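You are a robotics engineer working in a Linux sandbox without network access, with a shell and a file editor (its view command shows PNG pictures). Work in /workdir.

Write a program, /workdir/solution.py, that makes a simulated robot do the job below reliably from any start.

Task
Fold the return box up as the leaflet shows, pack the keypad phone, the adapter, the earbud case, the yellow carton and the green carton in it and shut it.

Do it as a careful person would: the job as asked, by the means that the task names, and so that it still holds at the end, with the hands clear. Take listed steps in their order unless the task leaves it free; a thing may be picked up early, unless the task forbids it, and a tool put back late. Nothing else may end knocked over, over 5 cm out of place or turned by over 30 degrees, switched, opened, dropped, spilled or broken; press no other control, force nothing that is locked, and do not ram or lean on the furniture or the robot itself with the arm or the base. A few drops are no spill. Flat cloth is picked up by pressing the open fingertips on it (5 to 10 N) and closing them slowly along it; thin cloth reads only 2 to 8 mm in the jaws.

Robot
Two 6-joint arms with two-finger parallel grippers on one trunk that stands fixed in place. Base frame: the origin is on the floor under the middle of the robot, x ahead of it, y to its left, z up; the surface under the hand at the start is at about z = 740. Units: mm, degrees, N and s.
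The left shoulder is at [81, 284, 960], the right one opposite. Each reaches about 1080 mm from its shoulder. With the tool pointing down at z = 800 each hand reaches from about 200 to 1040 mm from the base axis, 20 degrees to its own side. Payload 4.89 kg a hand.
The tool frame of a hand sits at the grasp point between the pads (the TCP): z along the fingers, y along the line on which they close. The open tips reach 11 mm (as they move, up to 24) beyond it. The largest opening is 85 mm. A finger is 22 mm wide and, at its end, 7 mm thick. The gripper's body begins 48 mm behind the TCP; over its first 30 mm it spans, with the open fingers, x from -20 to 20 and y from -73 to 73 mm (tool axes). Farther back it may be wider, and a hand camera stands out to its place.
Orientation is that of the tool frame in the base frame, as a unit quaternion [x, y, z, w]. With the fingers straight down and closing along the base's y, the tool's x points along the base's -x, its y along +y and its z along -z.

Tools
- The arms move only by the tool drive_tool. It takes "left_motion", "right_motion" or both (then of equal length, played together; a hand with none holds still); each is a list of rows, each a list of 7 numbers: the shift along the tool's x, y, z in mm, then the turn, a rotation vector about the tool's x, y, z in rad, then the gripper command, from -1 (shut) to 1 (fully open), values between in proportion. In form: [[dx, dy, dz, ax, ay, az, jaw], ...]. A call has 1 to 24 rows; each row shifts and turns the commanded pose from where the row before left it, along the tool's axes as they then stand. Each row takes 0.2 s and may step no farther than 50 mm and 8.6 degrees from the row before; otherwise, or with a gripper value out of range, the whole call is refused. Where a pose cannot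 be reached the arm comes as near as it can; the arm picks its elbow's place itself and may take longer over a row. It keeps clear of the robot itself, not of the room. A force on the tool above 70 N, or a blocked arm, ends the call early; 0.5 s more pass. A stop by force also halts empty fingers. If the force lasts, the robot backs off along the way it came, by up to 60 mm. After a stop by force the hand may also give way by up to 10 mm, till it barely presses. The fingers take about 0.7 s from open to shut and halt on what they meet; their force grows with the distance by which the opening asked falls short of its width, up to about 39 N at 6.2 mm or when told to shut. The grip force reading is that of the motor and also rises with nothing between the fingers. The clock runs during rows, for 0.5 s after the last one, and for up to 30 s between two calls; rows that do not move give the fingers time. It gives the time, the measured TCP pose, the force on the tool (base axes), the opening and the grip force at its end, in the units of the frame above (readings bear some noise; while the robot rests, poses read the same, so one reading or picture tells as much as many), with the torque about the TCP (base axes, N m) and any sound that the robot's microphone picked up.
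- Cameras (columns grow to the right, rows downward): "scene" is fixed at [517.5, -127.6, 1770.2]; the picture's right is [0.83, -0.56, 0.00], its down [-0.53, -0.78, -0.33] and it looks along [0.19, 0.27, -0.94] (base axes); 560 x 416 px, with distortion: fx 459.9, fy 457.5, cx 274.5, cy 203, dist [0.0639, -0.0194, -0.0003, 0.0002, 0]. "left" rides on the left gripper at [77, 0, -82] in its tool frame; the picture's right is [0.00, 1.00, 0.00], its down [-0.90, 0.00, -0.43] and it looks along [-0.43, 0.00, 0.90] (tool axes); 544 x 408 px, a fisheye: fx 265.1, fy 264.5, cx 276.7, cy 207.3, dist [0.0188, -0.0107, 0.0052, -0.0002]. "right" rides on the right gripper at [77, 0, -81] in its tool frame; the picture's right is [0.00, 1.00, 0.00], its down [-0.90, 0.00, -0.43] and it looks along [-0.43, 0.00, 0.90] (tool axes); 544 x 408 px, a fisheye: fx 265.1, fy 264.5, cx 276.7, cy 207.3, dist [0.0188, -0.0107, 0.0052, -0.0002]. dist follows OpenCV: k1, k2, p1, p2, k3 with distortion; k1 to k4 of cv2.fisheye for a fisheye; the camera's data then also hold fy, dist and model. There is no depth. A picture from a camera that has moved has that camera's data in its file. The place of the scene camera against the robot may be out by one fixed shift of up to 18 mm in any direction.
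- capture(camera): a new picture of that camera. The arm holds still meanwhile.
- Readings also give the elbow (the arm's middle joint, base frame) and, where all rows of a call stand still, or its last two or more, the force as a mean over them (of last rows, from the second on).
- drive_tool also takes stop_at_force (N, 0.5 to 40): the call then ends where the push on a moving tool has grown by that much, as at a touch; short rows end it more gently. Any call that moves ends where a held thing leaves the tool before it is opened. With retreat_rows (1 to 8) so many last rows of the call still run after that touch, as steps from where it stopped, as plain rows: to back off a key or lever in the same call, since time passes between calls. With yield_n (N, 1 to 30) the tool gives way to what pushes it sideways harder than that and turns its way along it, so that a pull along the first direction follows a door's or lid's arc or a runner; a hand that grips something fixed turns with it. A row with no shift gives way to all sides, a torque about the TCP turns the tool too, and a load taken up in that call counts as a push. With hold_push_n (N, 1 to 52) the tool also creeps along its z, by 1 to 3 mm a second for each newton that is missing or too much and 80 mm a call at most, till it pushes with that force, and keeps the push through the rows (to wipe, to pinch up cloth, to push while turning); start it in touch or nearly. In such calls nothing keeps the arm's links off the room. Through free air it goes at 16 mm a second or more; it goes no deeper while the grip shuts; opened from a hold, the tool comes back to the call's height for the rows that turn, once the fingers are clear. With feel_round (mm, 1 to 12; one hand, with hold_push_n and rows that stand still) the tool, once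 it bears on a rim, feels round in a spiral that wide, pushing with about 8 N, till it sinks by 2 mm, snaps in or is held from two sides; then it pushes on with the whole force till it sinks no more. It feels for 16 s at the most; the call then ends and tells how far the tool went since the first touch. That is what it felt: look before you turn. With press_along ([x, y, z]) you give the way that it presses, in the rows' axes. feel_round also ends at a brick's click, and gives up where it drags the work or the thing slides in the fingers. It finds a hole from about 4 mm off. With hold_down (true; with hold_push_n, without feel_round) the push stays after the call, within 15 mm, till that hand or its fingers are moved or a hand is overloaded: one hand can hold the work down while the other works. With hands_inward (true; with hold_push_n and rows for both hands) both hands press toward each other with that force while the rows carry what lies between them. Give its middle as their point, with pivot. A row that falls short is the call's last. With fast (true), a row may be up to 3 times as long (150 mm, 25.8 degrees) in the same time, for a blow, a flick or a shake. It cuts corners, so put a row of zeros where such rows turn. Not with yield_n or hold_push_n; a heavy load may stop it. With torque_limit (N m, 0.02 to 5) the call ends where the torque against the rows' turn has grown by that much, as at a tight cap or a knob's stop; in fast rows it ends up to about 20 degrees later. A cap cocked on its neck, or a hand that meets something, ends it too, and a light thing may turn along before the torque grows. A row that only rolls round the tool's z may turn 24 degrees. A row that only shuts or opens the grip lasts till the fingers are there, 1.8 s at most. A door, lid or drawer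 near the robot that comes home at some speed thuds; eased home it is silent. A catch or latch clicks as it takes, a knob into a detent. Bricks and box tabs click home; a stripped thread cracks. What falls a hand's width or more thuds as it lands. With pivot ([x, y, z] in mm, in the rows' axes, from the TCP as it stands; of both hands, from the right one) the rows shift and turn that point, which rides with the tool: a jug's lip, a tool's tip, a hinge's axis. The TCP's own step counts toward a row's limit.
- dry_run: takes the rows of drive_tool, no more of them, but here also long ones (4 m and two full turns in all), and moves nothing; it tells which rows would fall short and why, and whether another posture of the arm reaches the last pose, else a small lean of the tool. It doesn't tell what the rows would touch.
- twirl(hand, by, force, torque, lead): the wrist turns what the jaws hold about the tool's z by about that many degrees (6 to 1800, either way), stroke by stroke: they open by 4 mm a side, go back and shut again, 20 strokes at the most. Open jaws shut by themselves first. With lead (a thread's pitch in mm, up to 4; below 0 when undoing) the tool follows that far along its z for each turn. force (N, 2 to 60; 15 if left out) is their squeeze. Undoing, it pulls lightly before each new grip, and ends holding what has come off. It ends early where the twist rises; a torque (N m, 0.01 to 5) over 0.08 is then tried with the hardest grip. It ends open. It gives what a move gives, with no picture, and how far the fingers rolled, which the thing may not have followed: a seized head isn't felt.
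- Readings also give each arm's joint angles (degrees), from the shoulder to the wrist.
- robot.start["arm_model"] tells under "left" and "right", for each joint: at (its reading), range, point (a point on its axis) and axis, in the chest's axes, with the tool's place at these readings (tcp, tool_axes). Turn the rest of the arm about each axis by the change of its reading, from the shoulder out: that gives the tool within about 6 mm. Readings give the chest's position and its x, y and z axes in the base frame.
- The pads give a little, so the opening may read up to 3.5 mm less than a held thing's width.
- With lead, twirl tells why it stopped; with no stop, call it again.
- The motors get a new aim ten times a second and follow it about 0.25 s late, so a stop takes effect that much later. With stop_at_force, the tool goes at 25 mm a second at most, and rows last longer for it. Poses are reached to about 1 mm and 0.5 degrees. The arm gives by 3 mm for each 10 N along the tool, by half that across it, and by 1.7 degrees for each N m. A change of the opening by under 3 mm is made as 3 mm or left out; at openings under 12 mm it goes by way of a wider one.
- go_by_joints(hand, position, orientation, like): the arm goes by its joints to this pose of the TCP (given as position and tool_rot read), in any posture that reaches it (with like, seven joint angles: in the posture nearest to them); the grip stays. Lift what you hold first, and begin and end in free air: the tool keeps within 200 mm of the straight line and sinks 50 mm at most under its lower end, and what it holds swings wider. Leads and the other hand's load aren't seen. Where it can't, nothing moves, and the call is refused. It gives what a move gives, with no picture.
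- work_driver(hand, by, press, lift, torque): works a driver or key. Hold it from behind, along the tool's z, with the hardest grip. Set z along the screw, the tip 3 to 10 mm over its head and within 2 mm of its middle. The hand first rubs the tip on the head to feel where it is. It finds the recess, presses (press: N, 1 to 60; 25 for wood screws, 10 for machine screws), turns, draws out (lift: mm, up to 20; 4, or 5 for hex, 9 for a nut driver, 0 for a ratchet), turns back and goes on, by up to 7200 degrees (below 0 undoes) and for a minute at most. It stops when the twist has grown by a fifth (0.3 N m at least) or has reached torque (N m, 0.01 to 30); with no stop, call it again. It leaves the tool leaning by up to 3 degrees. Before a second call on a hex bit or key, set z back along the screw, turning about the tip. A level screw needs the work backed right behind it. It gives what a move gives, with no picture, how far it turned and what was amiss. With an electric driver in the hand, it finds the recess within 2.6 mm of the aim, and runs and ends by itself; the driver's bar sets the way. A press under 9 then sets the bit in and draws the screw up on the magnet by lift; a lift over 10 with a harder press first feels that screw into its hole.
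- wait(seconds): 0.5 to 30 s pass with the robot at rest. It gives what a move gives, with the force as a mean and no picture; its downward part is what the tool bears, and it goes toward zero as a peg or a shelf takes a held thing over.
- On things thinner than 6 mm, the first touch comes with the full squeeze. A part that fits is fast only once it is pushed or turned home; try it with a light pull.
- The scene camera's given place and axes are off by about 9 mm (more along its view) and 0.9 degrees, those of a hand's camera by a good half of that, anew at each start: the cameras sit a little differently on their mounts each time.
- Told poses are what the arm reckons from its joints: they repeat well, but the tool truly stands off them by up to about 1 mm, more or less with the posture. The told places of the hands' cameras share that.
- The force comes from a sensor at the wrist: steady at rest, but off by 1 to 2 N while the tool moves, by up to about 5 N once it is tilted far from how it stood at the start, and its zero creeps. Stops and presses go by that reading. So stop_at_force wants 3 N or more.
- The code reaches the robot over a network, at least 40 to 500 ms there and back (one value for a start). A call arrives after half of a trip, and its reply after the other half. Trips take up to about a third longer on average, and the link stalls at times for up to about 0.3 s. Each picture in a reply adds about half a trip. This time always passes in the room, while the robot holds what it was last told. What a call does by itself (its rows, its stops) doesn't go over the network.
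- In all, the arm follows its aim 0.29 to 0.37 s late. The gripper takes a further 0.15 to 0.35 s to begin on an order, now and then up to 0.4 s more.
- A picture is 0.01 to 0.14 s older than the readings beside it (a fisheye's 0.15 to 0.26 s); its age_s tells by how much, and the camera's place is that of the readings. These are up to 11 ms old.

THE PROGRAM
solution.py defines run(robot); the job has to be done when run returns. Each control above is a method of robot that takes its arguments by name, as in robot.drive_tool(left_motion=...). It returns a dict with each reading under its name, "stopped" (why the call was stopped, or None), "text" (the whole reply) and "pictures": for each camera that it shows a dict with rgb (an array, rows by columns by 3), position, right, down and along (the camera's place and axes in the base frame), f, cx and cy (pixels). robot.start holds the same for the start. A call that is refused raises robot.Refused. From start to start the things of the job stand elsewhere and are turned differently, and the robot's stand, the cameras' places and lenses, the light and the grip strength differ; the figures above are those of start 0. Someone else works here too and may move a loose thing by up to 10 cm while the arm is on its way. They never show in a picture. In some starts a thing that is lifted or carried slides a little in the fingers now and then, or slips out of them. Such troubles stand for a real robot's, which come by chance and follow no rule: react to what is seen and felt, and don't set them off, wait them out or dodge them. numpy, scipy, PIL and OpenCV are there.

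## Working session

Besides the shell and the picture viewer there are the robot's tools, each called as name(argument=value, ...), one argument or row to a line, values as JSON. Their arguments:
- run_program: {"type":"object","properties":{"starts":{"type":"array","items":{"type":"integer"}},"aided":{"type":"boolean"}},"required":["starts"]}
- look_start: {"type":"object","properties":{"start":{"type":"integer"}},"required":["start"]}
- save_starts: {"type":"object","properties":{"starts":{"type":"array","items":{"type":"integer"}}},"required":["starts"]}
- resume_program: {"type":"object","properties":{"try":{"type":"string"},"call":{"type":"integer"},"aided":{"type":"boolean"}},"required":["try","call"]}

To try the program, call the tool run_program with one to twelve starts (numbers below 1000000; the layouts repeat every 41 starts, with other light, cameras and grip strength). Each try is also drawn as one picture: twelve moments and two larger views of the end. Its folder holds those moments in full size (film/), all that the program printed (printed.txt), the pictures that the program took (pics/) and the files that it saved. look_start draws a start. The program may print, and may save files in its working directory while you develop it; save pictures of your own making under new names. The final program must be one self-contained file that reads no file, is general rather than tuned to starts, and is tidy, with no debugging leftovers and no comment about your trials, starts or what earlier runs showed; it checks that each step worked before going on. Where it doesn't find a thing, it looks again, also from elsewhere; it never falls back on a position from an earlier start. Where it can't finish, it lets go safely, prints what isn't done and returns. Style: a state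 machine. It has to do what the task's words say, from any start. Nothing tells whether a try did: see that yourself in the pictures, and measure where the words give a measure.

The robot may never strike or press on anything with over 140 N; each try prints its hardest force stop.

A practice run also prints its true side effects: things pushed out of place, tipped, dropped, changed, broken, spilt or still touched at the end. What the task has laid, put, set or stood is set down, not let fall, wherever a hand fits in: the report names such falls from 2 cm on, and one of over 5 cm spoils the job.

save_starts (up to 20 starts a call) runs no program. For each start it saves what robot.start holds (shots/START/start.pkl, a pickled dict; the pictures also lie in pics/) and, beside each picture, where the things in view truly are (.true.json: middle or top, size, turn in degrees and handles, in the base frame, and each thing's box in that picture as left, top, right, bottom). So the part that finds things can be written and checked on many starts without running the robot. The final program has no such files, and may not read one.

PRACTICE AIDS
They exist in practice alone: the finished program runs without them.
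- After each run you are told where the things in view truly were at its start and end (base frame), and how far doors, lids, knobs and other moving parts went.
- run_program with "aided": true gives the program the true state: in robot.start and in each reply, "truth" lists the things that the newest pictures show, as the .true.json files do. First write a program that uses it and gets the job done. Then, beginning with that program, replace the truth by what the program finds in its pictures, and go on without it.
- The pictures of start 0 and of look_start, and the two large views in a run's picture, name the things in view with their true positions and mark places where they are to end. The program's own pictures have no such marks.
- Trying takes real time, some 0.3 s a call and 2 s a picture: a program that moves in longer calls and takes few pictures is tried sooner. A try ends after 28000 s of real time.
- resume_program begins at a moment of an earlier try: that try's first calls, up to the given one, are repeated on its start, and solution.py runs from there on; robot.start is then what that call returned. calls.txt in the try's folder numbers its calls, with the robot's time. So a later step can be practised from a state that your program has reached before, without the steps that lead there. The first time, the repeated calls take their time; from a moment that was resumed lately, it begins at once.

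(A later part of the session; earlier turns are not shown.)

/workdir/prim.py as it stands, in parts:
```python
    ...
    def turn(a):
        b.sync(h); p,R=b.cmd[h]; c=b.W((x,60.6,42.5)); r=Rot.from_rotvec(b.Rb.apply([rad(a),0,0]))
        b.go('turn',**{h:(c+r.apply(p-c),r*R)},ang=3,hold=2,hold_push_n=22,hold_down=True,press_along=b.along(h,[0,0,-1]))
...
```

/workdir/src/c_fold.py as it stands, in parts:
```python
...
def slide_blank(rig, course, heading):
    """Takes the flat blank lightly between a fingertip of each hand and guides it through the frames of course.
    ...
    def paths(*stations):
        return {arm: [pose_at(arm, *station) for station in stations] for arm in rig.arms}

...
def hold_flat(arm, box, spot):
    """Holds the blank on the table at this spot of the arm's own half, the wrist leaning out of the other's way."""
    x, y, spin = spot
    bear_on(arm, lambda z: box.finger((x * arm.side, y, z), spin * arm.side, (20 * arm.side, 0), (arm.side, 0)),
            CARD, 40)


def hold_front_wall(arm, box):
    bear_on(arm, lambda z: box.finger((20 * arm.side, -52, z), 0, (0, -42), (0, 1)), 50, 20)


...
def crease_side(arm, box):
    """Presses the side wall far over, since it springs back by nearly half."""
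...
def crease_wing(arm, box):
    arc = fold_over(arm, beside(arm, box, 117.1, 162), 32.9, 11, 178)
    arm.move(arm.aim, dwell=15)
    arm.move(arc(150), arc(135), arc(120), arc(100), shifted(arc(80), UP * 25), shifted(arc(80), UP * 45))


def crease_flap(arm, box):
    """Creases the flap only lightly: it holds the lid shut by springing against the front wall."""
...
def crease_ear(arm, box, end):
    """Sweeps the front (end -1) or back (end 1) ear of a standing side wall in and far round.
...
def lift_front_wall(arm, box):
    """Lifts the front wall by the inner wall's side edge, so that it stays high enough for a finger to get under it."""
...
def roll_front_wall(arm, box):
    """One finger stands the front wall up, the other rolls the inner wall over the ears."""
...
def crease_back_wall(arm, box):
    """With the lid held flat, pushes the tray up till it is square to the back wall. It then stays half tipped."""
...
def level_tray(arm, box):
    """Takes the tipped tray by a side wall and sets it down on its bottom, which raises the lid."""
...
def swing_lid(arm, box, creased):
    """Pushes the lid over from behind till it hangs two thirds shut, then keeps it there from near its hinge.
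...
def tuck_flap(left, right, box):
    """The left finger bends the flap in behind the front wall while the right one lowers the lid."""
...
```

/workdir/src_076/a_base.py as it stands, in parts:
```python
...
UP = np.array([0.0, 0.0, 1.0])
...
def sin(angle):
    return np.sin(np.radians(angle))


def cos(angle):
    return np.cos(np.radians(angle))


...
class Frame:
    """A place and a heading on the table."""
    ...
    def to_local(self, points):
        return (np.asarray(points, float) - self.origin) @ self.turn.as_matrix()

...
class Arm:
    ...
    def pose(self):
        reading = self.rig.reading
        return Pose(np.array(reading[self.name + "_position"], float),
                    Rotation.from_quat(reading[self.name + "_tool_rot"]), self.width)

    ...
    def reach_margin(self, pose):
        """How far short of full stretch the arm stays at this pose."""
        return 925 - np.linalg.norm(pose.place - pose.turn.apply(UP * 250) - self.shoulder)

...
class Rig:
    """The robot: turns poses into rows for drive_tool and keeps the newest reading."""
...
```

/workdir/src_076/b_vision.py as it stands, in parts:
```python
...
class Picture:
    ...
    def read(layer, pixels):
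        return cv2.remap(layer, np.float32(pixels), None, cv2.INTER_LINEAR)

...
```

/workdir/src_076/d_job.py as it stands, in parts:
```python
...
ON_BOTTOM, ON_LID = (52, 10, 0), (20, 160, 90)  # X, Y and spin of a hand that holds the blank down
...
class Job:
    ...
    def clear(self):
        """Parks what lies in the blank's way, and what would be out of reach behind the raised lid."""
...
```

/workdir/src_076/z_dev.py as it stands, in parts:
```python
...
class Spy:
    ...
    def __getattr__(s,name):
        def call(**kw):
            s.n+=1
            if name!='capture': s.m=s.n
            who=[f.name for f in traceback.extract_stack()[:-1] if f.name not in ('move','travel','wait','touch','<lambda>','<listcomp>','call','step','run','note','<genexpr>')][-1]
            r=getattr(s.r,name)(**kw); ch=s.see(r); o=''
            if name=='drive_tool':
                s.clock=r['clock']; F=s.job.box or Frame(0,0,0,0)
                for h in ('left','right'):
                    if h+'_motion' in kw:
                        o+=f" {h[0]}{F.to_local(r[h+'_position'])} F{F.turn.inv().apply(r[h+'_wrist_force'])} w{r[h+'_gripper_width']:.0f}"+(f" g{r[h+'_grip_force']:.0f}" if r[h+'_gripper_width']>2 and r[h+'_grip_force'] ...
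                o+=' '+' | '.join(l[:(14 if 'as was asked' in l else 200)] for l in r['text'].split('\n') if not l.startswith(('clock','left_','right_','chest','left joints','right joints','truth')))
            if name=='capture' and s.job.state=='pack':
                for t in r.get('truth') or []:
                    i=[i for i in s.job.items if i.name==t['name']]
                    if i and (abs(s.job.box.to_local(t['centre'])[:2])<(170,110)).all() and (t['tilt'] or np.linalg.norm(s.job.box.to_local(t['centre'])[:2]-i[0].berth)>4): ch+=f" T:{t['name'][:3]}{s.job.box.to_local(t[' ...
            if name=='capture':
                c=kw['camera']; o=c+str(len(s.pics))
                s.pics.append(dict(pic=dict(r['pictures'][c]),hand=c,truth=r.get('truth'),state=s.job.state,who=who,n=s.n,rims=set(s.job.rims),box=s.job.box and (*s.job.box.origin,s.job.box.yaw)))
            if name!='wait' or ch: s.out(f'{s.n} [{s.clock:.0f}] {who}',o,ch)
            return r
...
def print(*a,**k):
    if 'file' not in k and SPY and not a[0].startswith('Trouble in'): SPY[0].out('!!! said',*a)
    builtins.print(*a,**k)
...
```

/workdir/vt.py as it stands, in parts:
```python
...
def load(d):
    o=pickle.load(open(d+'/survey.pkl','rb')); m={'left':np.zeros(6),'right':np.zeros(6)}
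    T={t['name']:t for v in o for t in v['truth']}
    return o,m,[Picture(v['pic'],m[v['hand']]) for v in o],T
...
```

```bash
cd /workdir && cat src/b_vision.py
```

```text
# ---------------------------------------------------------------------------------------------- seeing

TABLE_Z = 740.0
CARD = 3.0   # thickness of the card
CELL = 4.0   # size of a cell of the table's map
GRID = np.stack(np.meshgrid(np.arange(200, 1400, CELL), np.arange(-720, 720, CELL), indexing="ij"), -1)
MOUNT_SPREAD = np.array([5.0, 5.0, 5.0, 0.6, 0.6, 0.6])  # how far off a hand's camera may sit, and be turned

# The rims of the box's panels on its right half, from front to back, and how high each stands.
RIMS = {
    "inner wall": ([(0, -146.5), (49, -146.5), (51, -149.2), (84, -149.2), (86, -146.5), (115.3, -146.5),
                    (117.8, -109.3)], CARD),
    "front ear": ([(123.7, -109.3), (150.5, -109.3), (160.3, -89), (160.3, -57.5)], CARD),
    "side": ([(161.8, -57.5), (161.8, 57.5)], CARD),
    "back ear": ([(160.3, 57.5), (160.3, 86), (150.5, 106), (123.7, 106)], CARD),
    "wing": ([(118, 108), (128, 111), (138, 121), (150, 144), (150, 194), (118, 206)], CARD),
    "flap": ([(111.5, 213), (101.5, 246), (0, 246)], CARD),
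    "flat front wall": ([(122.3, -101), (122.3, -66)], CARD),
    "flat back wall": ([(121.6, 66), (121.6, 101)], CARD),
    "raised front": ([(0, -61.4), (120, -61.4)], 44.3),
    "raised side": ([(121.4, -55), (121.4, 55)], 41.7),
    "raised wing": ([(111.3, 140), (111.3, 194)], 33.5),
    "raised flap": ([(101.5, 233.2), (0, 233.2)], 27.8),
}
FLAT_BLANK = ("inner wall", "front ear", "side", "back ear", "wing", "flap")
BLANK_SHAPE = np.array([point for name in FLAT_BLANK for point in RIMS[name][0]], float)
BLANK_SHAPE = np.concatenate([BLANK_SHAPE, BLANK_SHAPE[::-1] * [-1, 1]])

CARD_EDGES = (("card", "table"),)

Outline = namedtuple("Outline", "points normals heights")


def outline_of(lines, spacing, margin):
    """Evenly spread points along (corners, height) lines that run counterclockwise round a thing."""
    parts = []
    for corners, height in lines:
        for a, b in zip(np.array(corners[:-1], float), np.array(corners[1:], float)):
            length = np.linalg.norm(b - a)
            if length > 2 * margin:
                along, count = (b - a) / length, max(1, round((length - 2 * margin) / spacing))
                parts += [(a + along * (margin + (length - 2 * margin) * (k + 0.5) / count),
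                           (along[1], -along[0]), height) for k in range(count)]
    return Outline(*map(np.array, zip(*parts)))


def both(*names):
    """These rims on the left and on the right."""
    return set(product(names, (-1, 1)))


def own(arm, *names):
    """These rims on the arm's side."""
    return set(product(names, [arm.side]))


def box_outline(rims):
    lines = [([(x * side, y) for x, y in RIMS[name][0][::side]], RIMS[name][1]) for name, side in sorted(rims)]
    return outline_of(lines, 5.0, 2.0)


def rounded_shape(size, radius):
    """The corners of a rectangle with rounded corners, counterclockwise."""
    return np.array([(np.array(size[:2]) / 2 - radius) * np.sign(ray(45 + quarter)) + radius * ray(quarter + angle)
                     for quarter in range(0, 360, 90) for angle in np.linspace(0, 90, 2 + int(radius / 4))])


def patch(xs, ys, zs=(0,)):
    return np.array([[(x, y, z) for x in xs for y in ys for z in zs]], float)


def on_map(*shapes, margin=0.0):
    """The cells of the table's map that these polygons cover, grown by margin."""
    cells = np.zeros(GRID.shape[:2], np.uint8)
    for shape in shapes:
        cv2.fillPoly(cells, [np.round((shape[:, 1::-1] - GRID[0, 0, ::-1]) / CELL).astype(np.int32)], 1)
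    return distance_to(cells > 0) <= margin


def distance_to(cells):
    return CELL * cv2.distanceTransform(np.uint8(~cells), cv2.DIST_L2, cv2.DIST_MASK_PRECISE)


class Picture:
    """A picture of a hand's camera. Its colours are told against the table's, which cancels tint and shade."""

    def __init__(self, data, mount):
        self.mount = mount
        self.place = np.array(data["position"], float)
        self.axes = np.array([data["right"], data["down"], data["along"]], float)
        self.focal, self.centre = np.array([data["f"], data["fy"]]), np.array([data["cx"], data["cy"]])
        self.dist = np.array(data["dist"][:4], float)
        self.rgb = np.float32(data["rgb"])
        logs = np.log(cv2.GaussianBlur(self.rgb, (0, 0), 0.7) + 4)
        red, blue, light = logs[..., 0] - logs[..., 1], logs[..., 2] - logs[..., 1], logs.mean(-1)
        brown = (red > 0.12) & (red < 0.6) & (blue < -0.22) & (blue > -0.9) & (light > 3.8)
        if brown.sum() < 1500:
            raise Trouble("a picture shows no table")
        red, blue, light = (layer - np.median(layer[brown]) for layer in (red, blue, light))
        rows, columns = np.indices(light.shape)
        clear = np.hypot(columns - self.centre[0], rows - self.centre[1]) < 1.07 * self.focal[0]
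        clear[[0, -1]] = clear[:, [0, -1]] = False
        table = np.float32((np.hypot(red / 0.12, blue / 0.18) < 1) & (light > -1.5) & clear)
        grey = (abs(red + 0.28) < 0.15) & (abs(blue - 0.37) < 0.18)
        shade = cv2.blur(table * light, (41, 41)) / (cv2.blur(table, (41, 41)) + 0.01)
        dark = ((grey & (light - shade < -0.1)) | (light < -1.3)) & (table == 0)
        _, blobs = cv2.connectedComponents(np.uint8(dark | ~clear))
        fingers = (blobs == blobs[0, 0]) & (rows > self.centre[1] + 30)
        glossy = grey & (light - shade < 0.35)
        red_clipped = (self.rgb[..., 0] > 250) & (self.rgb[..., 1] < 240)
        specks = cv2.blur(cv2.morphologyEx(light, cv2.MORPH_TOPHAT, np.ones((7, 7))), (3, 3))
        kinds = {
            "table": table > 0,
            "thing": table == 0,
            "card": grey & (light > -0.55),
            "green": (red < -0.48) & (blue < 0.3),
            "yellow": (red < -0.06) & (red > -0.42) & (blue < -0.16) & (light - shade > -0.6),
            "pink": (red > -0.1) & (blue > 0.33) & (light > -0.5) | red_clipped & (blue > 0.45),
            "blue": (red < -0.25) & (blue > 0.58),
            "black": (dark | glossy) & ~fingers & (blue < 0.58) & (red > -0.48),
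            "bright mark": np.clip(specks / 0.3, 0, 1),
        }
        self.kinds = {name: np.float32(kind * clear) for name, kind in kinds.items()}
        self.kinds |= {"not " + name: clear - kind for name, kind in self.kinds.items()}
        self.kinds |= {"darker": (0.5 - 2 * light) * clear, "lighter": (0.5 + 2 * light) * clear}

    def project(self, points, mount=None):
        mount = self.mount if mount is None else mount
        turn = Rotation.from_rotvec(mount[3:], degrees=True).as_matrix()
        x, y, z = np.moveaxis(((points - self.place) @ self.axes.T - mount[:3]) @ turn, -1, 0)
        radius = np.hypot(x, y) + 1e-9
        angle = np.minimum(np.arctan2(radius, z), 1.5)
        scale = angle * np.polyval([*self.dist[::-1], 1], angle ** 2) / radius
        return np.stack([x * scale, y * scale], -1) * self.focal + self.centre

    @staticmethod
    def read(layer, pixels):
        return cv2.remap(layer, np.float32(pixels), None, cv2.INTER_LINEAR)

    def shows(self, kind, points):
        """How much each of these points (rows by columns by 3) looks like that kind of surface."""
        return self.read(self.kinds[kind], self.project(points))

    def mapped(self, kind, height):
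        return self.shows(kind, np.dstack([GRID, np.full(GRID.shape[:2], TABLE_Z + height)]))

    def silhouette(self, outline, frame):
        """The outline as it is seen from here: the foot of the faces in view and the top of the others."""
        facing = ((frame.to_local(self.place)[:2] - outline.points) * outline.normals).sum(-1) > 0
        return np.column_stack([outline.points, np.where(facing, 0, outline.heights)])

    def edges(self, outline, frame, contrasts, reach):
        """Looks across the outline, within reach pixels, for a step between an (inside, outside) pair of kinds."""
        points = self.silhouette(outline, frame)
        normals = np.column_stack([outline.normals, 0 * outline.heights])
        pixels = self.project(frame.to_base(points))
        along = self.project(frame.to_base(points + np.cross(UP, normals))) - pixels
        across = np.stack([-along[:, 1], along[:, 0]], -1) / (np.linalg.norm(along, axis=1, keepdims=True) + 1e-9)
        across *= np.sign(((self.project(frame.to_base(points + normals)) - pixels) * across).sum(-1))[:, None]
        steps = np.arange(-2 * reach - 14, 2 * reach + 15) / 2
        lines = pixels[:, None] + steps[:, None] * across[:, None]
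        middle, depths = np.arange(14, len(steps) - 14), np.arange(4, 8)[:, None]
        near = np.min([np.where(self.read(self.kinds[inside], lines)[:, middle - depths].mean(1)
                                + self.read(self.kinds[outside], lines)[:, middle + depths].mean(1) > 1.6,
                                abs(steps[middle]) + 100 * rank, np.inf)
                       for rank, (inside, outside) in enumerate(contrasts)], 0)
        found = np.flatnonzero(np.isfinite(near.min(1)))
        colours, at = self.read(self.rgb, lines)[found], middle[near[found].argmin(1)]
        for _ in range(3):
            window = np.take_along_axis(colours, (at[:, None] + np.arange(-6, 7))[..., None], 1)
            within, beyond = window[:, :2].mean(1), window[:, -2:].mean(1)
            contrast = within - beyond
            share = ((window - beyond[:, None]) * contrast[:, None]).sum(-1) / ((contrast ** 2).sum(-1)[:, None] + 1)
            offset = steps[at] + (np.clip(share, 0, 1).sum(1) - 6.5) / 2
            at = np.clip(np.round(2 * (offset - steps[0])).astype(int), 6, len(steps) - 7)
        return found, points[found], pixels[found] + offset[:, None] * across[found], across[found]


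def fit_outline(pictures, outline, frame, contrasts=CARD_EDGES, reaches=(10, 5, 3, 2), calibrate=False):
    """Moves frame till the outline lies on the pictures' edges; with calibrate, corrects the cameras too.

    Returns the frame, and for each point of the outline whether an edge was seen right on it.
    """
    mounts = list({id(picture.mount): picture.mount for picture in pictures}.values()) if calibrate else []
    slots = {id(mount): slice(3 + 6 * k, 9 + 6 * k) for k, mount in enumerate(mounts)}
    guess = np.array([*frame.origin[:2], frame.yaw])
    values = np.concatenate([guess, *mounts])
    for reach in reaches:
        edges = [picture.edges(outline, frame, contrasts, reach) for picture in pictures]

        def misses(trial):
            moved = Frame(*trial[:2], frame.origin[2], trial[2])
            return [((picture.project(moved.to_base(points), trial[slots[id(picture.mount)]] if calibrate else None)
                      - pixels) * across).sum(-1) for picture, (_, points, pixels, across) in zip(pictures, edges)]

        def errors(trial):
            return np.concatenate([*misses(trial), (trial[:3] - guess) / 50,
                                   *(trial[slot] / MOUNT_SPREAD for slot in slots.values())])

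        values = least_squares(errors, values, loss="cauchy", f_scale=reach / 4, x_scale="jac", max_nfev=15).x
        frame = Frame(*values[:2], frame.origin[2], wrap(values[2]))
        for mount in mounts:
            mount[:] = values[slots[id(mount)]]
    seen = np.zeros(len(outline.points), bool)
    for (found, *_), miss in zip(edges, misses(values)):
        seen[found[abs(miss) < 0.65 * reaches[-1]]] = True
    return frame, seen


def pins_down(outline, seen):
    """How many points' worth of edge were seen across the direction in which a fit is least sure."""
    return np.linalg.eigvalsh(outline.normals[seen].T @ outline.normals[seen])[0]


def share_bare(pictures, outline, frame):
    """How much of the rim in view shows bare table, which speaks against the box being there."""
    normals = np.column_stack([outline.normals, 0 * outline.heights])
    table, card = (sum(picture.shows(kind, frame.to_base(picture.silhouette(outline, frame) - 4 * normals)[None]).sum()
                       for picture in pictures) for kind in ("table", "card"))
    return table / (table + card + 1)


def sweep_for_box(pictures, outline, frame):
    """The place round about frame at which the outline best parts card from table."""
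    shifts = np.array([(x, y, 0) for x in range(-120, 121, 8) for y in range(-120, 121, 8)])
    normals = np.column_stack([outline.normals, 0 * outline.heights])
    trials = []
    for yaw in frame.yaw + np.arange(-40, 41, 4):
        turned, score = Frame(*frame.origin, yaw), 0
        for picture in pictures[-4:]:
            rim = picture.silhouette(outline, turned)
            inner, outer = (turned.to_base(rim + depth * normals)[::3] + shifts[:, None] for depth in (-8, 8))
            score += (picture.shows("card", inner) * picture.shows("table", outer)).sum(1)
        trials.append((score.max(), Frame(*(frame.origin + shifts[score.argmax()]), yaw)))
    return max(trials, key=lambda trial: trial[0])[1]


def search_blank(pictures):
    """Finds the flat blank anywhere on the table; returns its frame and the share of its rim that was seen."""
    table, card = (sum(picture.mapped(kind, CARD) for picture in pictures) for kind in ("table", "card"))
    table, card = (layer / np.maximum(table + card, 1) for layer in (table, card))
    half = int(300 / CELL)
    best = []
    for yaw in range(-180, 180, 4):
        inside = np.zeros((2 * half + 1, 2 * half + 1), np.uint8)
        corners = Frame(0, 0, 0, yaw).to_base(BLANK_SHAPE)[:, 1::-1] / CELL + half
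        cv2.fillPoly(inside, [np.round(corners).astype(np.int32)], 1)
        ring = np.float32(cv2.dilate(inside, np.ones((7, 7))) - inside)
        inside = np.float32(inside) / inside.sum()
        score = (cv2.filter2D(table, -1, ring / ring.sum() - 6 * inside, borderType=cv2.BORDER_CONSTANT)
                 + cv2.filter2D(card, -1, inside / 2, borderType=cv2.BORDER_CONSTANT))
        best.append((score.max(), yaw, GRID[np.unravel_index(score.argmax(), score.shape)]))
    first = max(best, key=lambda entry: entry[0])
    second = max((entry for entry in best if abs(wrap(entry[1] - first[1])) > 150), key=lambda entry: entry[0])
    outline = box_outline(both(*FLAT_BLANK))
    fits = [max((fit_outline([picture], outline, Frame(*place, TABLE_Z, yaw))
                 for picture in pictures), key=lambda fit: fit[1].sum()) for _, yaw, place in (first, second)]
    frame, seen = max(fits, key=lambda fit: fit[1].sum())
    return frame, seen.mean()


class Item:
    """A thing to be packed: its looks, its place in the box, and where it was last seen."""

    def __init__(self, name, size, radius, colour, grip_axis, berth, berth_closing, marks=None):
        self.name, self.size, self.colour = name, size, colour
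        self.marks = marks  # points of its top that are bright, and points that are plain
        self.grip_axis, self.berth, self.berth_closing = grip_axis, berth, berth_closing
        self.berth_yaw = berth_closing + 90 * grip_axis
        self.shape = rounded_shape(size, radius)
        self.outline = outline_of([([*self.shape, self.shape[0]], size[2] - radius / 8)], 3.0, 1.0)
        self.contrasts = (("thing", "table"), ("darker", "lighter") if colour == "black" else (colour, "not " + colour))
        self.frame = None
        self.packed = False
        self.attempts = 0  # at gripping it where it lies

    def footprint(self):
        return self.frame.to_base(self.shape)

    def berth_in(self, box):
        return Frame(*box.to_base((*self.berth, CARD)), box.yaw + self.berth_yaw)

    def lies_in_berth(self, box):
        """Whether it stands out of its berth by no more than the others can spare."""
        spread = [abs(box.to_local(frame.to_base(self.shape))[:, :2] - self.berth).max(0)
                  for frame in (self.frame, self.berth_in(box))]
        return (spread[0] - spread[1] < (10, 8)).all()

    def shows_marks(self, picture, frame, shifts):
        """For each shift of the frame, how plainly the item's marks show, either way round; 0 if it has none."""
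        if not self.marks:
            return np.zeros(len(shifts))
        bright, plain = ([picture.shows("bright mark", frame.to_base(np.concatenate(points, 1) * [1, way, 1])
                                        + shifts[:, None]).mean(1) for way in (-1, 1)] for points in self.marks)
        return np.maximum(np.subtract(bright, plain).max(0), 0)

    def fit(self, picture, frame):
        """The item's frame near this one, and the share of its outline that bears the fit out."""
        reach = int(np.clip(round(3.4 * picture.focal[0] / np.linalg.norm(picture.place - frame.origin)), 2, 5))
        contrasts = self.contrasts[:1] if self.colour == "black" else self.contrasts  # shadows would mislead it
        frame, seen = fit_outline([picture], self.outline, frame, contrasts, (reach + 2, reach, reach))
        rim = picture.silhouette(self.outline, frame)
        rim[:, :2] -= 5 * self.outline.normals
        tinted = picture.shows(self.colour, frame.to_base(rim)[None]).mean()
        worst_side = min(seen[self.outline.normals @ ray(angle) > 0.7].mean() for angle in range(0, 360, 90))
        marked, = self.shows_marks(picture, frame, np.zeros((1, 3)))
        return frame, max((2 * seen.mean() + worst_side) / 3, marked) * (tinted > 0.25)

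    def clues(self, picture, region, floor):
        """Places in this region of the map at which the item's colour shows."""
        patches = np.uint8((picture.mapped(self.colour, floor - TABLE_Z + self.size[2] / 2) > 0.5) & region)
        patches = cv2.morphologyEx(patches, cv2.MORPH_CLOSE, np.ones((3, 3)))
        _, labels, stats, middles = cv2.connectedComponentsWithStats(patches)
        areas = stats[:, cv2.CC_STAT_AREA] * CELL ** 2 / (self.size[0] * self.size[1])
        for label in range(1, len(areas)):
            if 0.2 < areas[label] < 3:
                yield GRID[0, 0] + CELL * middles[label, ::-1]
            if areas[label] > 1.5 and self.colour == "black" and region.mean() < 0.03:  # it may lie in a shadow
                yield from GRID[::8, ::8][cv2.dilate(np.uint8(labels == label), np.ones((3, 3)))[::8, ::8] > 0]

    def sweep(self, picture, around, spacing, turns):
        """Tries the outline in a lattice of places and at these turns; returns the best score and its frame."""
        shifts = spacing * patch(range(-6, 7), range(-6, 7))[0]
        normals = np.column_stack([self.outline.normals, 0 * self.outline.heights])
        trials = []
        for turn in turns:
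            frame = Frame(*around.origin, around.yaw + turn)
            rim = picture.silhouette(self.outline, frame)
            inner, outer = (picture.project(frame.to_base(rim + depth * normals)[::2] + shifts[:, None])
                            for depth in (-2.5, 3.5))
            steps = [picture.read(picture.kinds[inside], inner) + picture.read(picture.kinds[outside], outer) - 1
                     for inside, outside in self.contrasts]
            score = ((np.clip(steps, -1, 1).sum(0) + picture.read(picture.kinds[self.colour], inner)).mean(1)
                     + 2 * self.shows_marks(picture, frame, shifts))
            trials.append((score.max(), Frame(*(frame.origin + shifts[score.argmax()]), frame.yaw)))
        return max(trials, key=lambda trial: trial[0])

    def search(self, picture, region, floor=TABLE_Z):
        """The best fit within this region of the map, and its score."""
        guesses = sorted((self.sweep(picture, Frame(*clue, floor, 0), 3, range(0, 180, 9))
                          for clue in self.clues(picture, region, floor)), key=lambda guess: -guess[0])
        fits = [self.fit(picture, self.sweep(picture, guess, 1, quarter + np.arange(-6, 7, 3))[1])
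                for _, guess in guesses[:4] for quarter in (0, 90)]
        return max(fits, key=lambda fit: round(fit[1], 2), default=(None, 0.0))


def things_to_pack():
    """In the order of packing. Those of the back row are gripped across the box, those of the front row along it."""
    prongs_and_print = ([patch((-6.4, 6.4), (5.5, 9.5, 13.5, 17.5), (18,)), patch((-9, -3, 3, 9), (-11,), (18,))],
                        [patch((-13, 0, 13), (7, 16), (18,)), patch((-6.4, 6.4), (-4, 0), (18,))])
    return [Item("keypad phone", (44, 98, 17), 7, "blue", 0, (48, 27), 90),
            Item("adapter", (36, 44, 18), 4, "black", 1, (3, -22), 0, prongs_and_print),
            Item("earbud case", (48, 42, 18), 15, "pink", 0, (71, -22), 0),
            Item("yellow carton", (38, 72, 18), 1, "yellow", 0, (-55, 29), 90),
            Item("green carton", (38, 56, 17), 1, "green", 1, (-67, -21), 0)]


def table_top(pictures, blank):
    """The cells of the map that are table, bare or under the blank or a small thing, and the x of its near edge."""
    bare = np.uint8(np.max([picture.mapped("table", 0) for picture in pictures], 0) > 0.5)
    bare = cv2.morphologyEx(cv2.morphologyEx(bare, cv2.MORPH_CLOSE, np.ones((3, 3))), cv2.MORPH_OPEN, np.ones((3, 3)))
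    _, labels, stats, _ = cv2.connectedComponentsWithStats(bare)
    bare = np.isin(labels, 1 + np.flatnonzero(stats[1:, cv2.CC_STAT_AREA] * CELL ** 2 > 30000))
    columns = bare.any(0) & (abs(GRID[0, :, 1]) < 450)
    if not columns.any():
        raise Trouble("the table isn't in view")
    edge = np.percentile(GRID[bare[:, columns].argmax(0), 0, 0], 25)
    top = np.uint8(bare | on_map(blank, margin=8))
    top = cv2.morphologyEx(top, cv2.MORPH_CLOSE, cv2.getStructuringElement(cv2.MORPH_ELLIPSE, (21, 21)))
    return (top > 0) & (GRID[..., 0] >= edge), edge
```

```bash
cd /workdir && ls runs/077_start225 | head -50; cat runs/077_start225/log.txt | cut -c1-220 | tail -60; cat sum.sh; cat show.py
```

```text
calls.txt
ctx_0.pkl
ctx_116.pkl
ctx_166.pkl
ctx_210.pkl
ctx_230.pkl
ctx_29.pkl
ctx_40.pkl
ctx_53.pkl
ctx_62.pkl
ctx_67.pkl
film
film.png
log.txt
pics
pics.pkl
printed.txt
solution.py
178 [312] roll_front_wall  r[40.1 -162.2 29.9] F[-1.0 -0.2 1.2] w14  
179 [315] roll_front_wall  r[40.4 -67.7 66.5] F[0.1 -3.8 7.0] w40  FW=93 IW=13 LFE=118 RFE=118 WT=30
180 [316] roll_front_wall  r[40.1 -65.7 54.8] F[-0.1 -1.5 8.1] w48  LFE=115 LS=81 WT=46
181 [318] roll_front_wall  r[40.0 -67.5 54.7] F[0.6 0.3 9.7] w43 g4  LFE=104 RFE=105 WT=49
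182 [319] roll_front_wall  r[40.1 -68.3 54.4] F[-0.5 0.4 9.5] w40 g4  IW=11 LFE=100 RFE=101 WT=52
183 [321] roll_front_wall  r[40.0 -66.3 55.0] F[-0.1 -3.0 10.8] w38 g3  LFE=102 WT=61
184 [322] roll_front_wall  r[40.0 -62.0 57.1] F[1.2 -5.9 16.2] w34 g4  IW=29 WT=59
185 [324] roll_front_wall  r[40.2 -54.1 58.9] F[1.2 -0.0 20.5] w33 g6  FW=91 IW=42 LFE=100 LS=84 RS=84
186 [325] roll_front_wall  r[40.0 -52.7 49.4] F[-1.4 1.2 5.8] w28  IW=46 LFE=93 LS=88 RFE=93 RS=88 WT=83
187 [326] roll_front_wall  r[40.5 -50.8 47.3] F[0.5 1.1 3.0] w27 g5  FW=87 LFE=89 RFE=89 WT=91
188 [328] roll_front_wall  r[39.8 -47.4 31.9] F[-1.5 -0.9 8.8] w29  FW=89 IW=51 LS=90 RS=90 WT=98
189 [330] pinch_front_wall  r[39.7 -49.6 30.9] F[-0.6 1.7 5.7] w24 g7  IW=59
190 [332] pinch_front_wall  r[40.0 -50.5 30.9] F[-1.6 8.4 3.2] w23 g17  IW=63 WT=95
191 [334] pinch_front_wall  r[40.1 -51.6 30.9] F[-3.0 8.9 3.5] w21 g23  IW=73 WT=89
192 [336] pinch_front_wall  r[40.0 -54.7 31.6] F[-1.5 5.4 6.3] w16 g20  IW=96 WT=74
193 [337] pinch_front_wall  r[40.0 -54.7 31.6] F[-1.0 1.3 0.2] w15 g20  
194 [338] lift  l[-53.1 8.5 75.5] F[0.2 -0.6 0.1] w0  IW=98
195 [342] pinch_front_wall  l[-74.2 -47.0 100.0] F[-0.5 -0.3 0.1] w34  IW=109 WT=71 box[-0.7 3.8]-0.2
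196 [343] pinch_front_wall  l[-73.9 -48.5 29.9] F[-0.4 -0.4 1.7] w30   box[-0.7 3.8]-0.2
197 [345] pinch_front_wall  l[-74.2 -53.4 29.8] F[-0.6 -0.2 1.2] w20   box[-0.7 3.8]-0.2
198 [347] pinch_front_wall  l[-74.3 -56.4 30.1] F[-1.0 2.5 1.3] w9 g30   box[-1.7 1.8]0.8
199 [349] pinch_front_wall  l[-75.0 -57.9 30.0] F[-0.8 2.3 0.1] w9 g30 r[40.0 -56.3 31.4] F[0.1 -2.2 4.3] w9 g30   box[-1.7 0.8]0.8
200 [351] pinch_front_wall  l[-75.4 -58.1 30.0] F[-0.0 -0.2 0.7] w30 r[40.2 -57.4 31.4] F[-0.3 0.7 -0.3] w30  IW=104 WT=75 box[-1.7 -0.2]0.8
201 [352] pinch_front_wall  l[-74.7 -57.5 94.2] F[-0.5 0.3 0.2] w30 r[40.8 -55.9 96.0] F[-0.6 -0.1 -1.1] w30   box[-1.7 -0.2]0.8
202 [353] lift  l[-74.9 -58.0 114.7] F[-0.7 -0.6 0.5] w30   box[-1.7 -0.2]0.8
203 [354] withdraw  l[-74.8 -57.8 185.7] F[-0.4 -0.2 0.2] w30   box[-1.7 -0.2]0.8
204 [358] withdraw  l[-381.3 -186.7 240.3] F[-0.5 -0.8 -0.2] w0   box[-1.7 -0.2]0.8
205 [359] seat_tabs  r[55.2 -52.5 93.9] F[-0.8 -0.4 -0.1] w0   box[-1.7 -0.2]0.8
206 [360] seat_tabs  r[55.5 -51.8 79.9] F[-0.6 -0.3 0.0] w0   box[-1.7 -0.2]0.8
207 [362] seat_tabs  r[55.0 -51.8 68.6] F[-0.2 -0.5 0.3] w0 heard: click, click | stopped in row IW=98 WT=81 box[-1.7 -0.2]0.8
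208 [362] seat_tabs  r[55.0 -52.4 93.9] F[-0.6 -0.1 -0.7] w0   box[-1.7 -0.2]0.8
209 [366] watch_box  r[79.9 9.8 205.2] F[-0.2 0.1 -0.2] w0   box[-1.7 -0.2]0.8
210 [366] look   box[-1.7 -0.2]0.8
211 [366] look right28  box[-1.7 -0.2]0.8
=== back_wall after call 210 [366] box [748.5 -0.1 740.0 -89.1]
212 [368] watch_box  r[79.8 52.7 223.6] F[-1.0 -0.4 0.0] w0  
214 [368] look right29 
215 [372] withdraw  r[379.2 -192.7 239.9] F[-0.2 -0.4 -0.1] w0  
216 [375] hold_for  r[79.3 53.3 220.6] F[-1.1 -0.6 -0.5] w0  
217 [379] bear_on  l[-18.9 159.8 115.8] F[0.1 -0.7 1.2] w0  
218 [380] bear_on  l[-18.3 159.3 49.7] F[0.1 0.2 0.9] w0  
219 [382] bear_on  l[-18.3 159.6 28.4] F[-0.3 0.2 1.1] w0 stopped in row 
220 [384] hold_down  l[-18.3 159.5 27.6] F[-3.5 -13.4 41.0] w0  
221 [386] watch_box  r[79.8 52.1 223.9] F[-0.9 -1.0 0.3] w0  
223 [386] look right30 
224 [389] crease_back_wall  r[40.7 -102.2 43.9] F[-0.5 0.3 1.1] w0  
225 [391] crease_back_wall  r[39.5 -86.6 41.6] F[-1.0 0.6 0.6] w0 stopped in row 
226 [396] crease_back_wall  r[39.1 76.8 148.1] F[-0.8 -1.1 6.0] w0  BW=88 FW=91 LBE=89 box[-0.8 59.8]0.2 tilt88
227 [398] crease_back_wall  r[39.1 76.8 148.1] F[-0.8 -1.2 6.4] w0   box[-0.8 59.8]0.2 tilt88
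228 [400] crease_back_wall  r[39.5 -50.9 156.1] F[-0.6 -0.1 -0.4] w0  BW=42 FW=89 LBE=86 box[-0.4 16.8]0.2 tilt42
229 [401] fold  r[79.2 52.5 222.9] F[-0.7 -0.3 -0.6] w0   box[-0.4 16.8]0.2 tilt42
230 [401] look   box[-0.4 16.8]0.2 tilt42
231 [401] look right31  box[-0.4 16.8]0.2 tilt42
=== flap after call 230 [401] box [748.2 0.4 740.0 -89.2]
232 [403] watch_box  r[79.4 52.6 223.0] F[-0.6 -0.3 -0.4] w0   box[-0.4 16.8]0.2 tilt42
233 [403] look   box[-0.4 16.8]0.2 tilt42
234 [403] look right32  box[-0.4 16.8]0.2 tilt42
235 [407] catch_edge  r[77.7 231.3 111.7] F[-0.9 -1.7 -1.2] w0 right hand out of reach, approached as far as the arm can: row 6 (row 6: joint 3 at its end (1 is at the shoulder); short by 32.0 mm and 3.0 degrees)  box[-0
!!! a pose is out of reach
END 407.0 BW=42 FW=89 IW=98 LBE=86 LFE=89 LS=90 RBE=87 RFE=89 RS=90 WT=81
for d in /workdir/runs/$1*; do echo "$(basename $d): $(grep -E '^END' $d/log.txt)"; grep -B1 '!!!' $d/log.txt | grep -v '^--' | sed 's/: the force on the tool passed.*//; s/stops so far: [0-9]*, the hardest at [0-9]* N//; s/; the commanded pose.*one//' | cut -c1-170 | head -${2:-6}; done
import pickle,sys,glob
exec(''.join(open(f'src/{n}.py').read() for n in ('a_base','b_vision','c_fold','d_job')))
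np.set_printoptions(precision=2,suppress=True,linewidth=200)
def loadp(d):
    if not d.startswith('runs'): d=sorted(glob.glob(f'runs/{d}*'),key=len)[0]
    D=pickle.load(open(d+'/pics.pkl','rb')); return D
def pic(D,k):
    p=D['pics'][k]; P=Picture(p['pic'],D['mounts'][p['hand']]); P.meta=p; return P
def draw(P,pts=(),S=1.3,rims=True):
    im=cv2.resize(P.rgb[...,::-1].astype(np.uint8),None,fx=S,fy=S,interpolation=cv2.INTER_CUBIC)
    p=P.meta
    if p['box']:
        F=Frame(*p['box'])
        if rims and p['rims']:
            O=box_outline(both(*p['rims']) if isinstance(min(p['rims']),str) else p['rims']); G,seen=fit_outline([P],O,F)
            print('pins %.1f bare %.2f seen %.2f'%(pins_down(O,seen),share_bare([P],O,G),seen.mean()),F.to_local(G.origin)[:2],G.yaw-F.yaw); F=G
            for q,s in zip(P.project(F.to_base(P.silhouette(O,F))),seen): cv2.circle(im,tuple(((q+.5)*S).astype(int)),1,(0,255,0) if s else (0,0,255),-1)
        for a in pts:
            for q in P.project(F.to_base(a.reshape(-1,3))): cv2.circle(im,tuple(((q+.5)*S).astype(int)),1,(255,0,0),-1)
    return im[::-1,::-1]
def sheet(ims,c=2):
    while len(ims)%c: ims.append(0*ims[0])
    cv2.imwrite('v/a.png',np.vstack([np.hstack(ims[i:i+c]) for i in range(0,len(ims),c)]))
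if __name__=='__main__':
    D=loadp(sys.argv[1]); sheet([draw(pic(D,int(k))) for k in sys.argv[2:]])
```

```bash
cd /workdir && ls shots | head -60 | tr '\n' ' '; python - <<'E'
import pickle,numpy as np
d=pickle.load(open('shots/20/start.pkl','rb'))
for k in ('right','left'):
    m=d['arm_model'][k]
    print(k, m if not isinstance(m,dict) else '')
    if isinstance(m,dict):
        for a,b in m.items(): print(' ',a,b)
print({k:v for k,v in d.items() if k not in('pictures','arm_model','text')})
E
grep -n "===" runs/077_start225/log.txt; cat ed.py
```

```text
0 1 10 11 12 13 14 15 16 17 18 19 2 20 21 22 23 24 25 26 27 28 29 3 30 31 32 33 34 35 36 37 38 39 4 40 41 42 43 46 5 6 7 8 82 83 9 right 
  at [13.06, 3.98, 0.0, 95.08, 99.07, 90.03, 13.03]
  range [[-170.0, 170.0], [-95.0, 112.0], [0.0, 0.0], [2.0, 164.0], [-66.0, 273.0], [-170.0, 170.0], [-175.0, 175.0]]
  point [[60.0, -420.0, 0.0], [28.8, -285.6, 0.0], [28.8, -285.6, 0.0], [87.1, -406.5, 424.0], [464.2, -319.0, 362.3], [435.5, -195.3, 362.3], [533.0, -172.7, 262.3]]
  axis [[0.0, 0.0, 1.0], [-0.226, 0.9741, 0.0], [0.0, 0.0, 0.0], [-0.226, 0.9741, 0.0], [0.226, -0.9741, 0.0], [-0.9741, -0.226, -0.0002], [0.0003, -0.0004, -1.0]]
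  slides [False, False, False, False, False, False, False]
  tcp [533.0, -172.8, 120.2]
  tool_axes [[-1.0, -0.0005, -0.0003], [-0.0005, 1.0, -0.0004], [0.0003, -0.0004, -1.0]]
left 
  at [-3.21, 9.8, 0.0, 99.76, 109.58, 90.0, -3.16]
  range [[-170.0, 170.0], [-95.0, 112.0], [0.0, 0.0], [2.0, 164.0], [-66.0, 273.0], [-170.0, 170.0], [-175.0, 175.0]]
  point [[60.0, 420.0, 0.0], [67.7, 282.2, 0.0], [67.7, 282.2, 0.0], [132.6, 417.1, 418.8], [501.4, 437.8, 287.5], [508.5, 311.0, 287.5], [608.4, 316.5, 187.6]]
  axis [[0.0, 0.0, -1.0], [-0.056, 0.9984, 0.0], [0.0, 0.0, 0.0], [-0.056, 0.9984, 0.0], [0.056, -0.9984, 0.0], [0.9984, 0.056, 0.0002], [-0.0002, 0.0001, 1.0]]
  slides [False, False, False, False, False, False, False]
  tcp [608.4, 316.5, 45.5]
  tool_axes [[-1.0, -0.0009, -0.0002], [-0.0009, 1.0, -0.0001], [0.0002, -0.0001, -1.0]]
{'stopped': None, 'clock': 0.0, 'left_position': [608.4, 316.6, 1005.6], 'left_tool_rot': [-0.001, 1.0, 0.0, 0.0], 'left_wrist_force': [0.0, 0.0, 0.0], 'left_torque': [0.0, 0.0, 0.0], 'left_gripper_width': 85.2, 'left_grip_force': 0.0, 'left_joint angles': [-3.2, 9.8, 0.0, 99.8, 109.6, 90.0, -3.2], 'left_elbow': [133.0, 416.9, 1379.1], 'right_position': [533.1, -172.7, 1080.1], 'right_tool_rot': [0.0, 1.0, 0.0, 0.0], 'right_wrist_force': [0.0, 0.0, 0.0], 'right_torque': [0.0, 0.0, 0.0], 'right_gripper_width': 85.2, 'right_grip_force': 0.0, 'right_joint angles': [13.1, 4.0, 0.0, 95.1, 99.1, 90.0, 13.0], 'right_elbow': [87.1, -407.1, 1384.1], 'chest position': [-0.2, 0.1, 959.8], 'chest axes': [[1.0, 0.0, 0.0], [0.0, 1.0, 0.0], [0.0, 0.0, 1.0]]}
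1:=== survey after call 0 [0] box None
23:=== clear after call 29 [41] box [780.4 4.9 740.0 -101.5]
35:=== clear after call 40 [61] box [780.4 4.9 740.0 -101.5]
49:=== clear after call 53 [80] box [780.4 4.9 740.0 -101.5]
51:=== steer after call 53 [80] box [780.4 4.9 740.0 -101.5]
60:=== steer after call 62 [96] box [743.0 0.0 740.0 -90.0]
66:=== sides after call 67 [103] box [743.3 0.0 740.0 -89.9]
112:=== ears after call 116 [198] box [744.6 0.2 740.0 -90.0]
156:=== front_wall after call 166 [291] box [748.4 -0.7 740.0 -89.8]
200:=== back_wall after call 210 [366] box [748.5 -0.1 740.0 -89.1]
219:=== flap after call 230 [401] box [748.2 0.4 740.0 -89.2]
def sub(f,a,b):
    f={'a':'src/a_base.py','b':'src/b_vision.py','c':'src/c_fold.py','d':'src/d_job.py','z':'src/z_dev.py'}[f]
    s=open(f).read(); assert s.count(a)==1,(f,a,s.count(a)); open(f,'w').write(s.replace(a,b))
def between(f,a,b,new):
    f={'a':'src/a_base.py','b':'src/b_vision.py','c':'src/c_fold.py','d':'src/d_job.py','z':'src/z_dev.py'}[f]
    s=open(f).read(); assert s.count(a)==1,(f,a,s.count(a)); i=s.index(a); j=s.index(b,i) if b else len(s); open(f,'w').write(s[:i]+new+s[j:])
```

View /workdir/runs/077_start225/film.png

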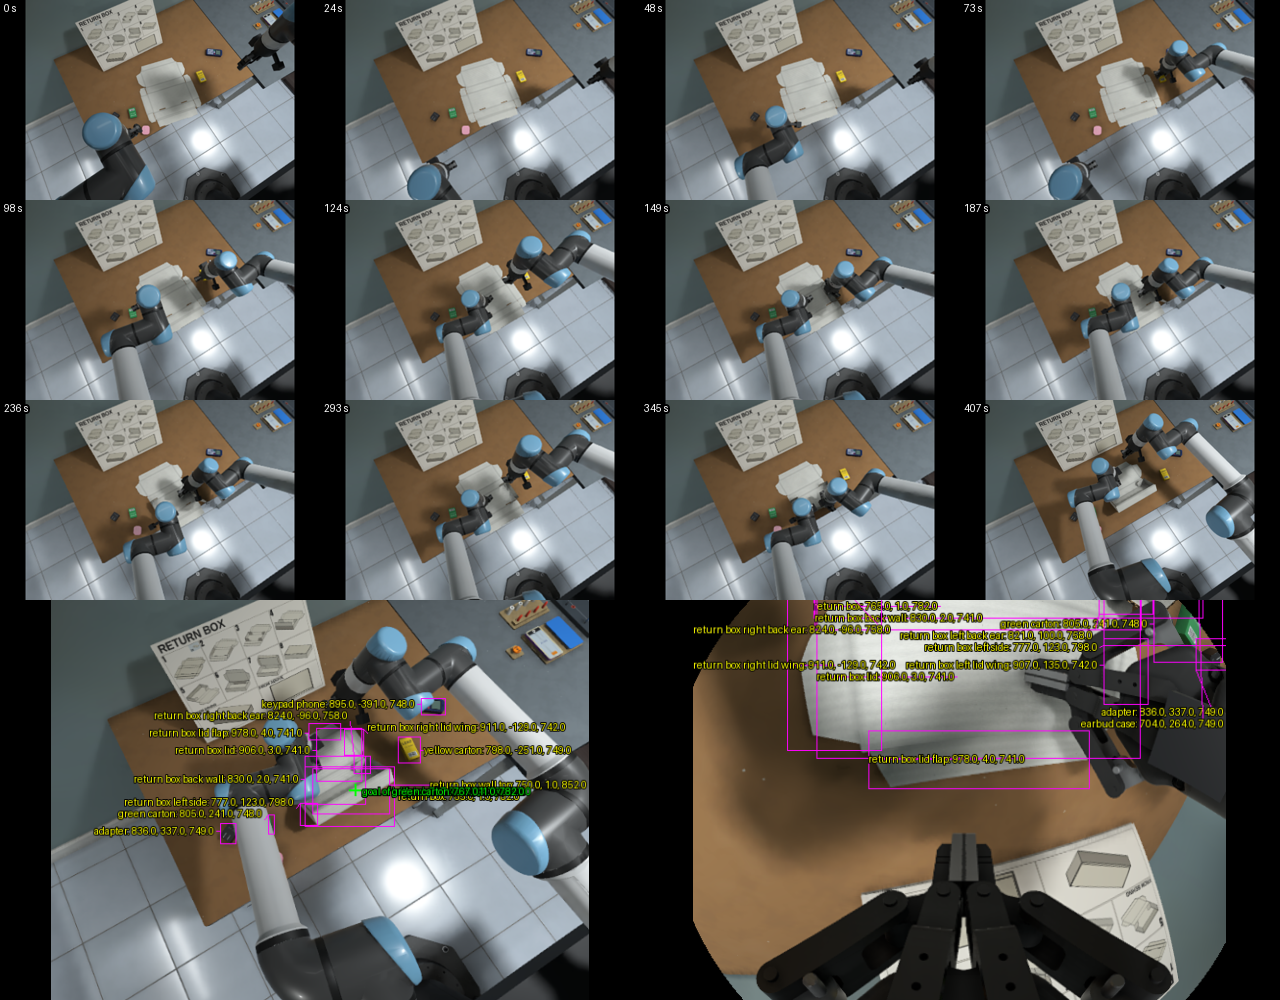

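```bash
cd /workdir && cat > reach.py <<'E'
import re,sys,traceback,numpy as np
src=''.join(open(f'src/{n}.py').read() for n in ('a_base','b_vision','c_fold','d_job'))
src=re.sub(r'raise Trouble\(.*\)','pass',src)
exec(src)
def exact(arm,pose):
    z=pose.turn.apply(UP); w=pose.place-242*z-[60,-420*arm.side,960]
    pan=np.arctan2(w[1],w[0])-arm.side*np.arcsin(134/np.hypot(*w[:2])); n=np.array([-np.sin(pan),np.cos(pan),0])
    l=np.cross(z,n); l/=np.linalg.norm(l)
    return 817-np.linalg.norm(w-134*arm.side*n-100*l)
class R:
    start={f'{h}_{k}':v for h in('left','right') for k,v in dict(position=[600,0,1000],tool_rot=[0,1,0,0],gripper_width=0,wrist_force=[0,0,0]).items()}
    Refused=Exception
REC={}
def mv(self,paths,**o):
    names=[f.name for f in traceback.extract_stack()[:-1] if f.name not in('move','travel','touch','<module>','mv','<lambda>','all_')]
    for arm,p in paths.items():
        for q in p:
            k=(names[0],arm.name); m=(exact(arm,q),arm.reach_margin(q),tuple(BOX.to_local(q.place).round()))
            REC[k]=min(REC.get(k,m),m)
        arm.aim=p[-1]; self.reading=dict(self.reading); self.reading[arm.name+'_position']=p[-1].place; self.reading[arm.name+'_tool_rot']=p[-1].turn.as_quat()
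    return False
Rig.move=mv; Rig.travel=mv; Rig.wait=lambda s,t:None
def all_(x):
    global BOX
    REC.clear(); BOX=b=Frame(x,0,740,-90); rig=Rig(R); l,r=rig.arms
    crease_side(r,b); crease_ear(r,b,1); lift_front_wall(r,b); roll_front_wall(r,b); hold_flat(l,b,ON_LID); crease_back_wall(r,b); crease_flap(r,b); crease_wing(r,b); level_tray(l,b)
    hold_front_wall(l,b); swing_lid(r,b,False); tuck_flap(l,r,b)
    slide_blank(rig,[b,b],0)
    return dict(REC)
if __name__=='__main__':
    T=[all_(x) for x in (620,695,725,748)]
    for k in T[0]: print('%-28s'%str(k),'  '.join('%5.0f (%4.0f)'%t[k][:2] for t in T),T[-1][k][2])
E
python reach.py; python - <<'E'
import json,glob,pickle
for s in range(41):
    f=glob.glob(f'shots/{s}/pics/*scene*.true.json') or glob.glob(f'/workdir/shots/{s}/pics/*scene*.true.json')
    d=json.load(open(f[0])); d=d if isinstance(d,list) else d.get('things',d)
    if s==20: print([(t['name'],t.get('centre')) for t in d])
E
```

```text
('crease_side', 'right')       284 ( 282)    217 ( 216)    190 ( 189)    169 ( 168) (np.float64(105.0), np.float64(-0.0), np.float64(46.0))
('crease_ear', 'right')        215 ( 217)    145 ( 148)    117 ( 121)     96 (  99) (np.float64(101.0), np.float64(86.0), np.float64(87.0))
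('lift_front_wall', 'right')   407 ( 410)    344 ( 347)    318 ( 321)    298 ( 301) (np.float64(135.0), np.float64(-136.0), np.float64(94.0))
('roll_front_wall', 'right')   290 ( 287)    227 ( 226)    202 ( 201)    182 ( 181) (np.float64(40.0), np.float64(-48.0), np.float64(43.0))
('hold_flat', 'left')          131 ( 135)     62 (  66)     34 (  38)     12 (  17) (np.float64(-18.0), np.float64(160.0), np.float64(116.0))
('crease_back_wall', 'right')   170 ( 178)    106 ( 114)     79 (  87)     59 (  67) (np.float64(40.0), np.float64(77.0), np.float64(144.0))
('crease_flap', 'right')       103 ( 108)     31 (  36)      2 (   7)    -20 ( -15) (np.float64(78.0), np.float64(260.0), np.float64(96.0))
('crease_wing', 'right')       137 ( 136)     67 (  67)     39 (  39)     18 (  17) (np.float64(101.0), np.float64(162.0), np.float64(28.0))
('level_tray', 'left')         113 ( 138)     46 (  69)     19 (  41)     -2 (  20) (np.float64(-121.0), np.float64(69.0), np.float64(186.0))
('hold_front_wall', 'left')    399 ( 413)    346 ( 364)    324 ( 342)    306 ( 325) (np.float64(-20.0), np.float64(-76.0), np.float64(50.0))
('swing_lid', 'right')         105 ( 115)     35 (  45)      7 (  16)    -15 (  -6) (np.float64(45.0), np.float64(196.0), np.float64(194.0))
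('tuck_flap', 'left')          330 ( 332)    265 ( 268)    239 ( 242)    218 ( 222) (np.float64(-3.0), np.float64(-47.0), np.float64(104.0))
('tuck_flap', 'right')         197 ( 199)    129 ( 131)    101 ( 104)     80 (  82) (np.float64(7.0), np.float64(40.0), np.float64(79.0))
('slide_blank', 'left')        325 ( 329)    256 ( 260)    228 ( 232)    206 ( 211) (np.float64(-178.0), np.float64(31.0), np.float64(116.0))
('slide_blank', 'right')       325 ( 329)    256 ( 260)    228 ( 232)    206 ( 211) (np.float64(178.0), np.float64(31.0), np.float64(116.0))
[('return box', [781.0, 6.0, 741.0]), ('keypad phone', [895.0, -391.0, 748.0]), ('return box inside', None), ('adapter', [836.0, 337.0, 749.0]), ('earbud case', [683.0, 224.0, 749.0]), ('yellow carton', [797.0, -224.0, 749.0]), ('green carton', [805.0, 241.0, 748.0]), ('return box left front ear', [728.0, 161.0, 741.0]), ('return box right front ear', [672.0, -117.0, 741.0]), ('return box left side', [810.0, 145.0, 741.0]), ('return box inner wall', [655.0, 31.0, 741.0]), ('return box wall top', [678.0, 26.0, 741.0]), ('return box right side', [753.0, -134.0, 741.0]), ('return box front wall', [702.0, 22.0, 741.0]), ('return box left back ear', [888.0, 129.0, 741.0])]
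```

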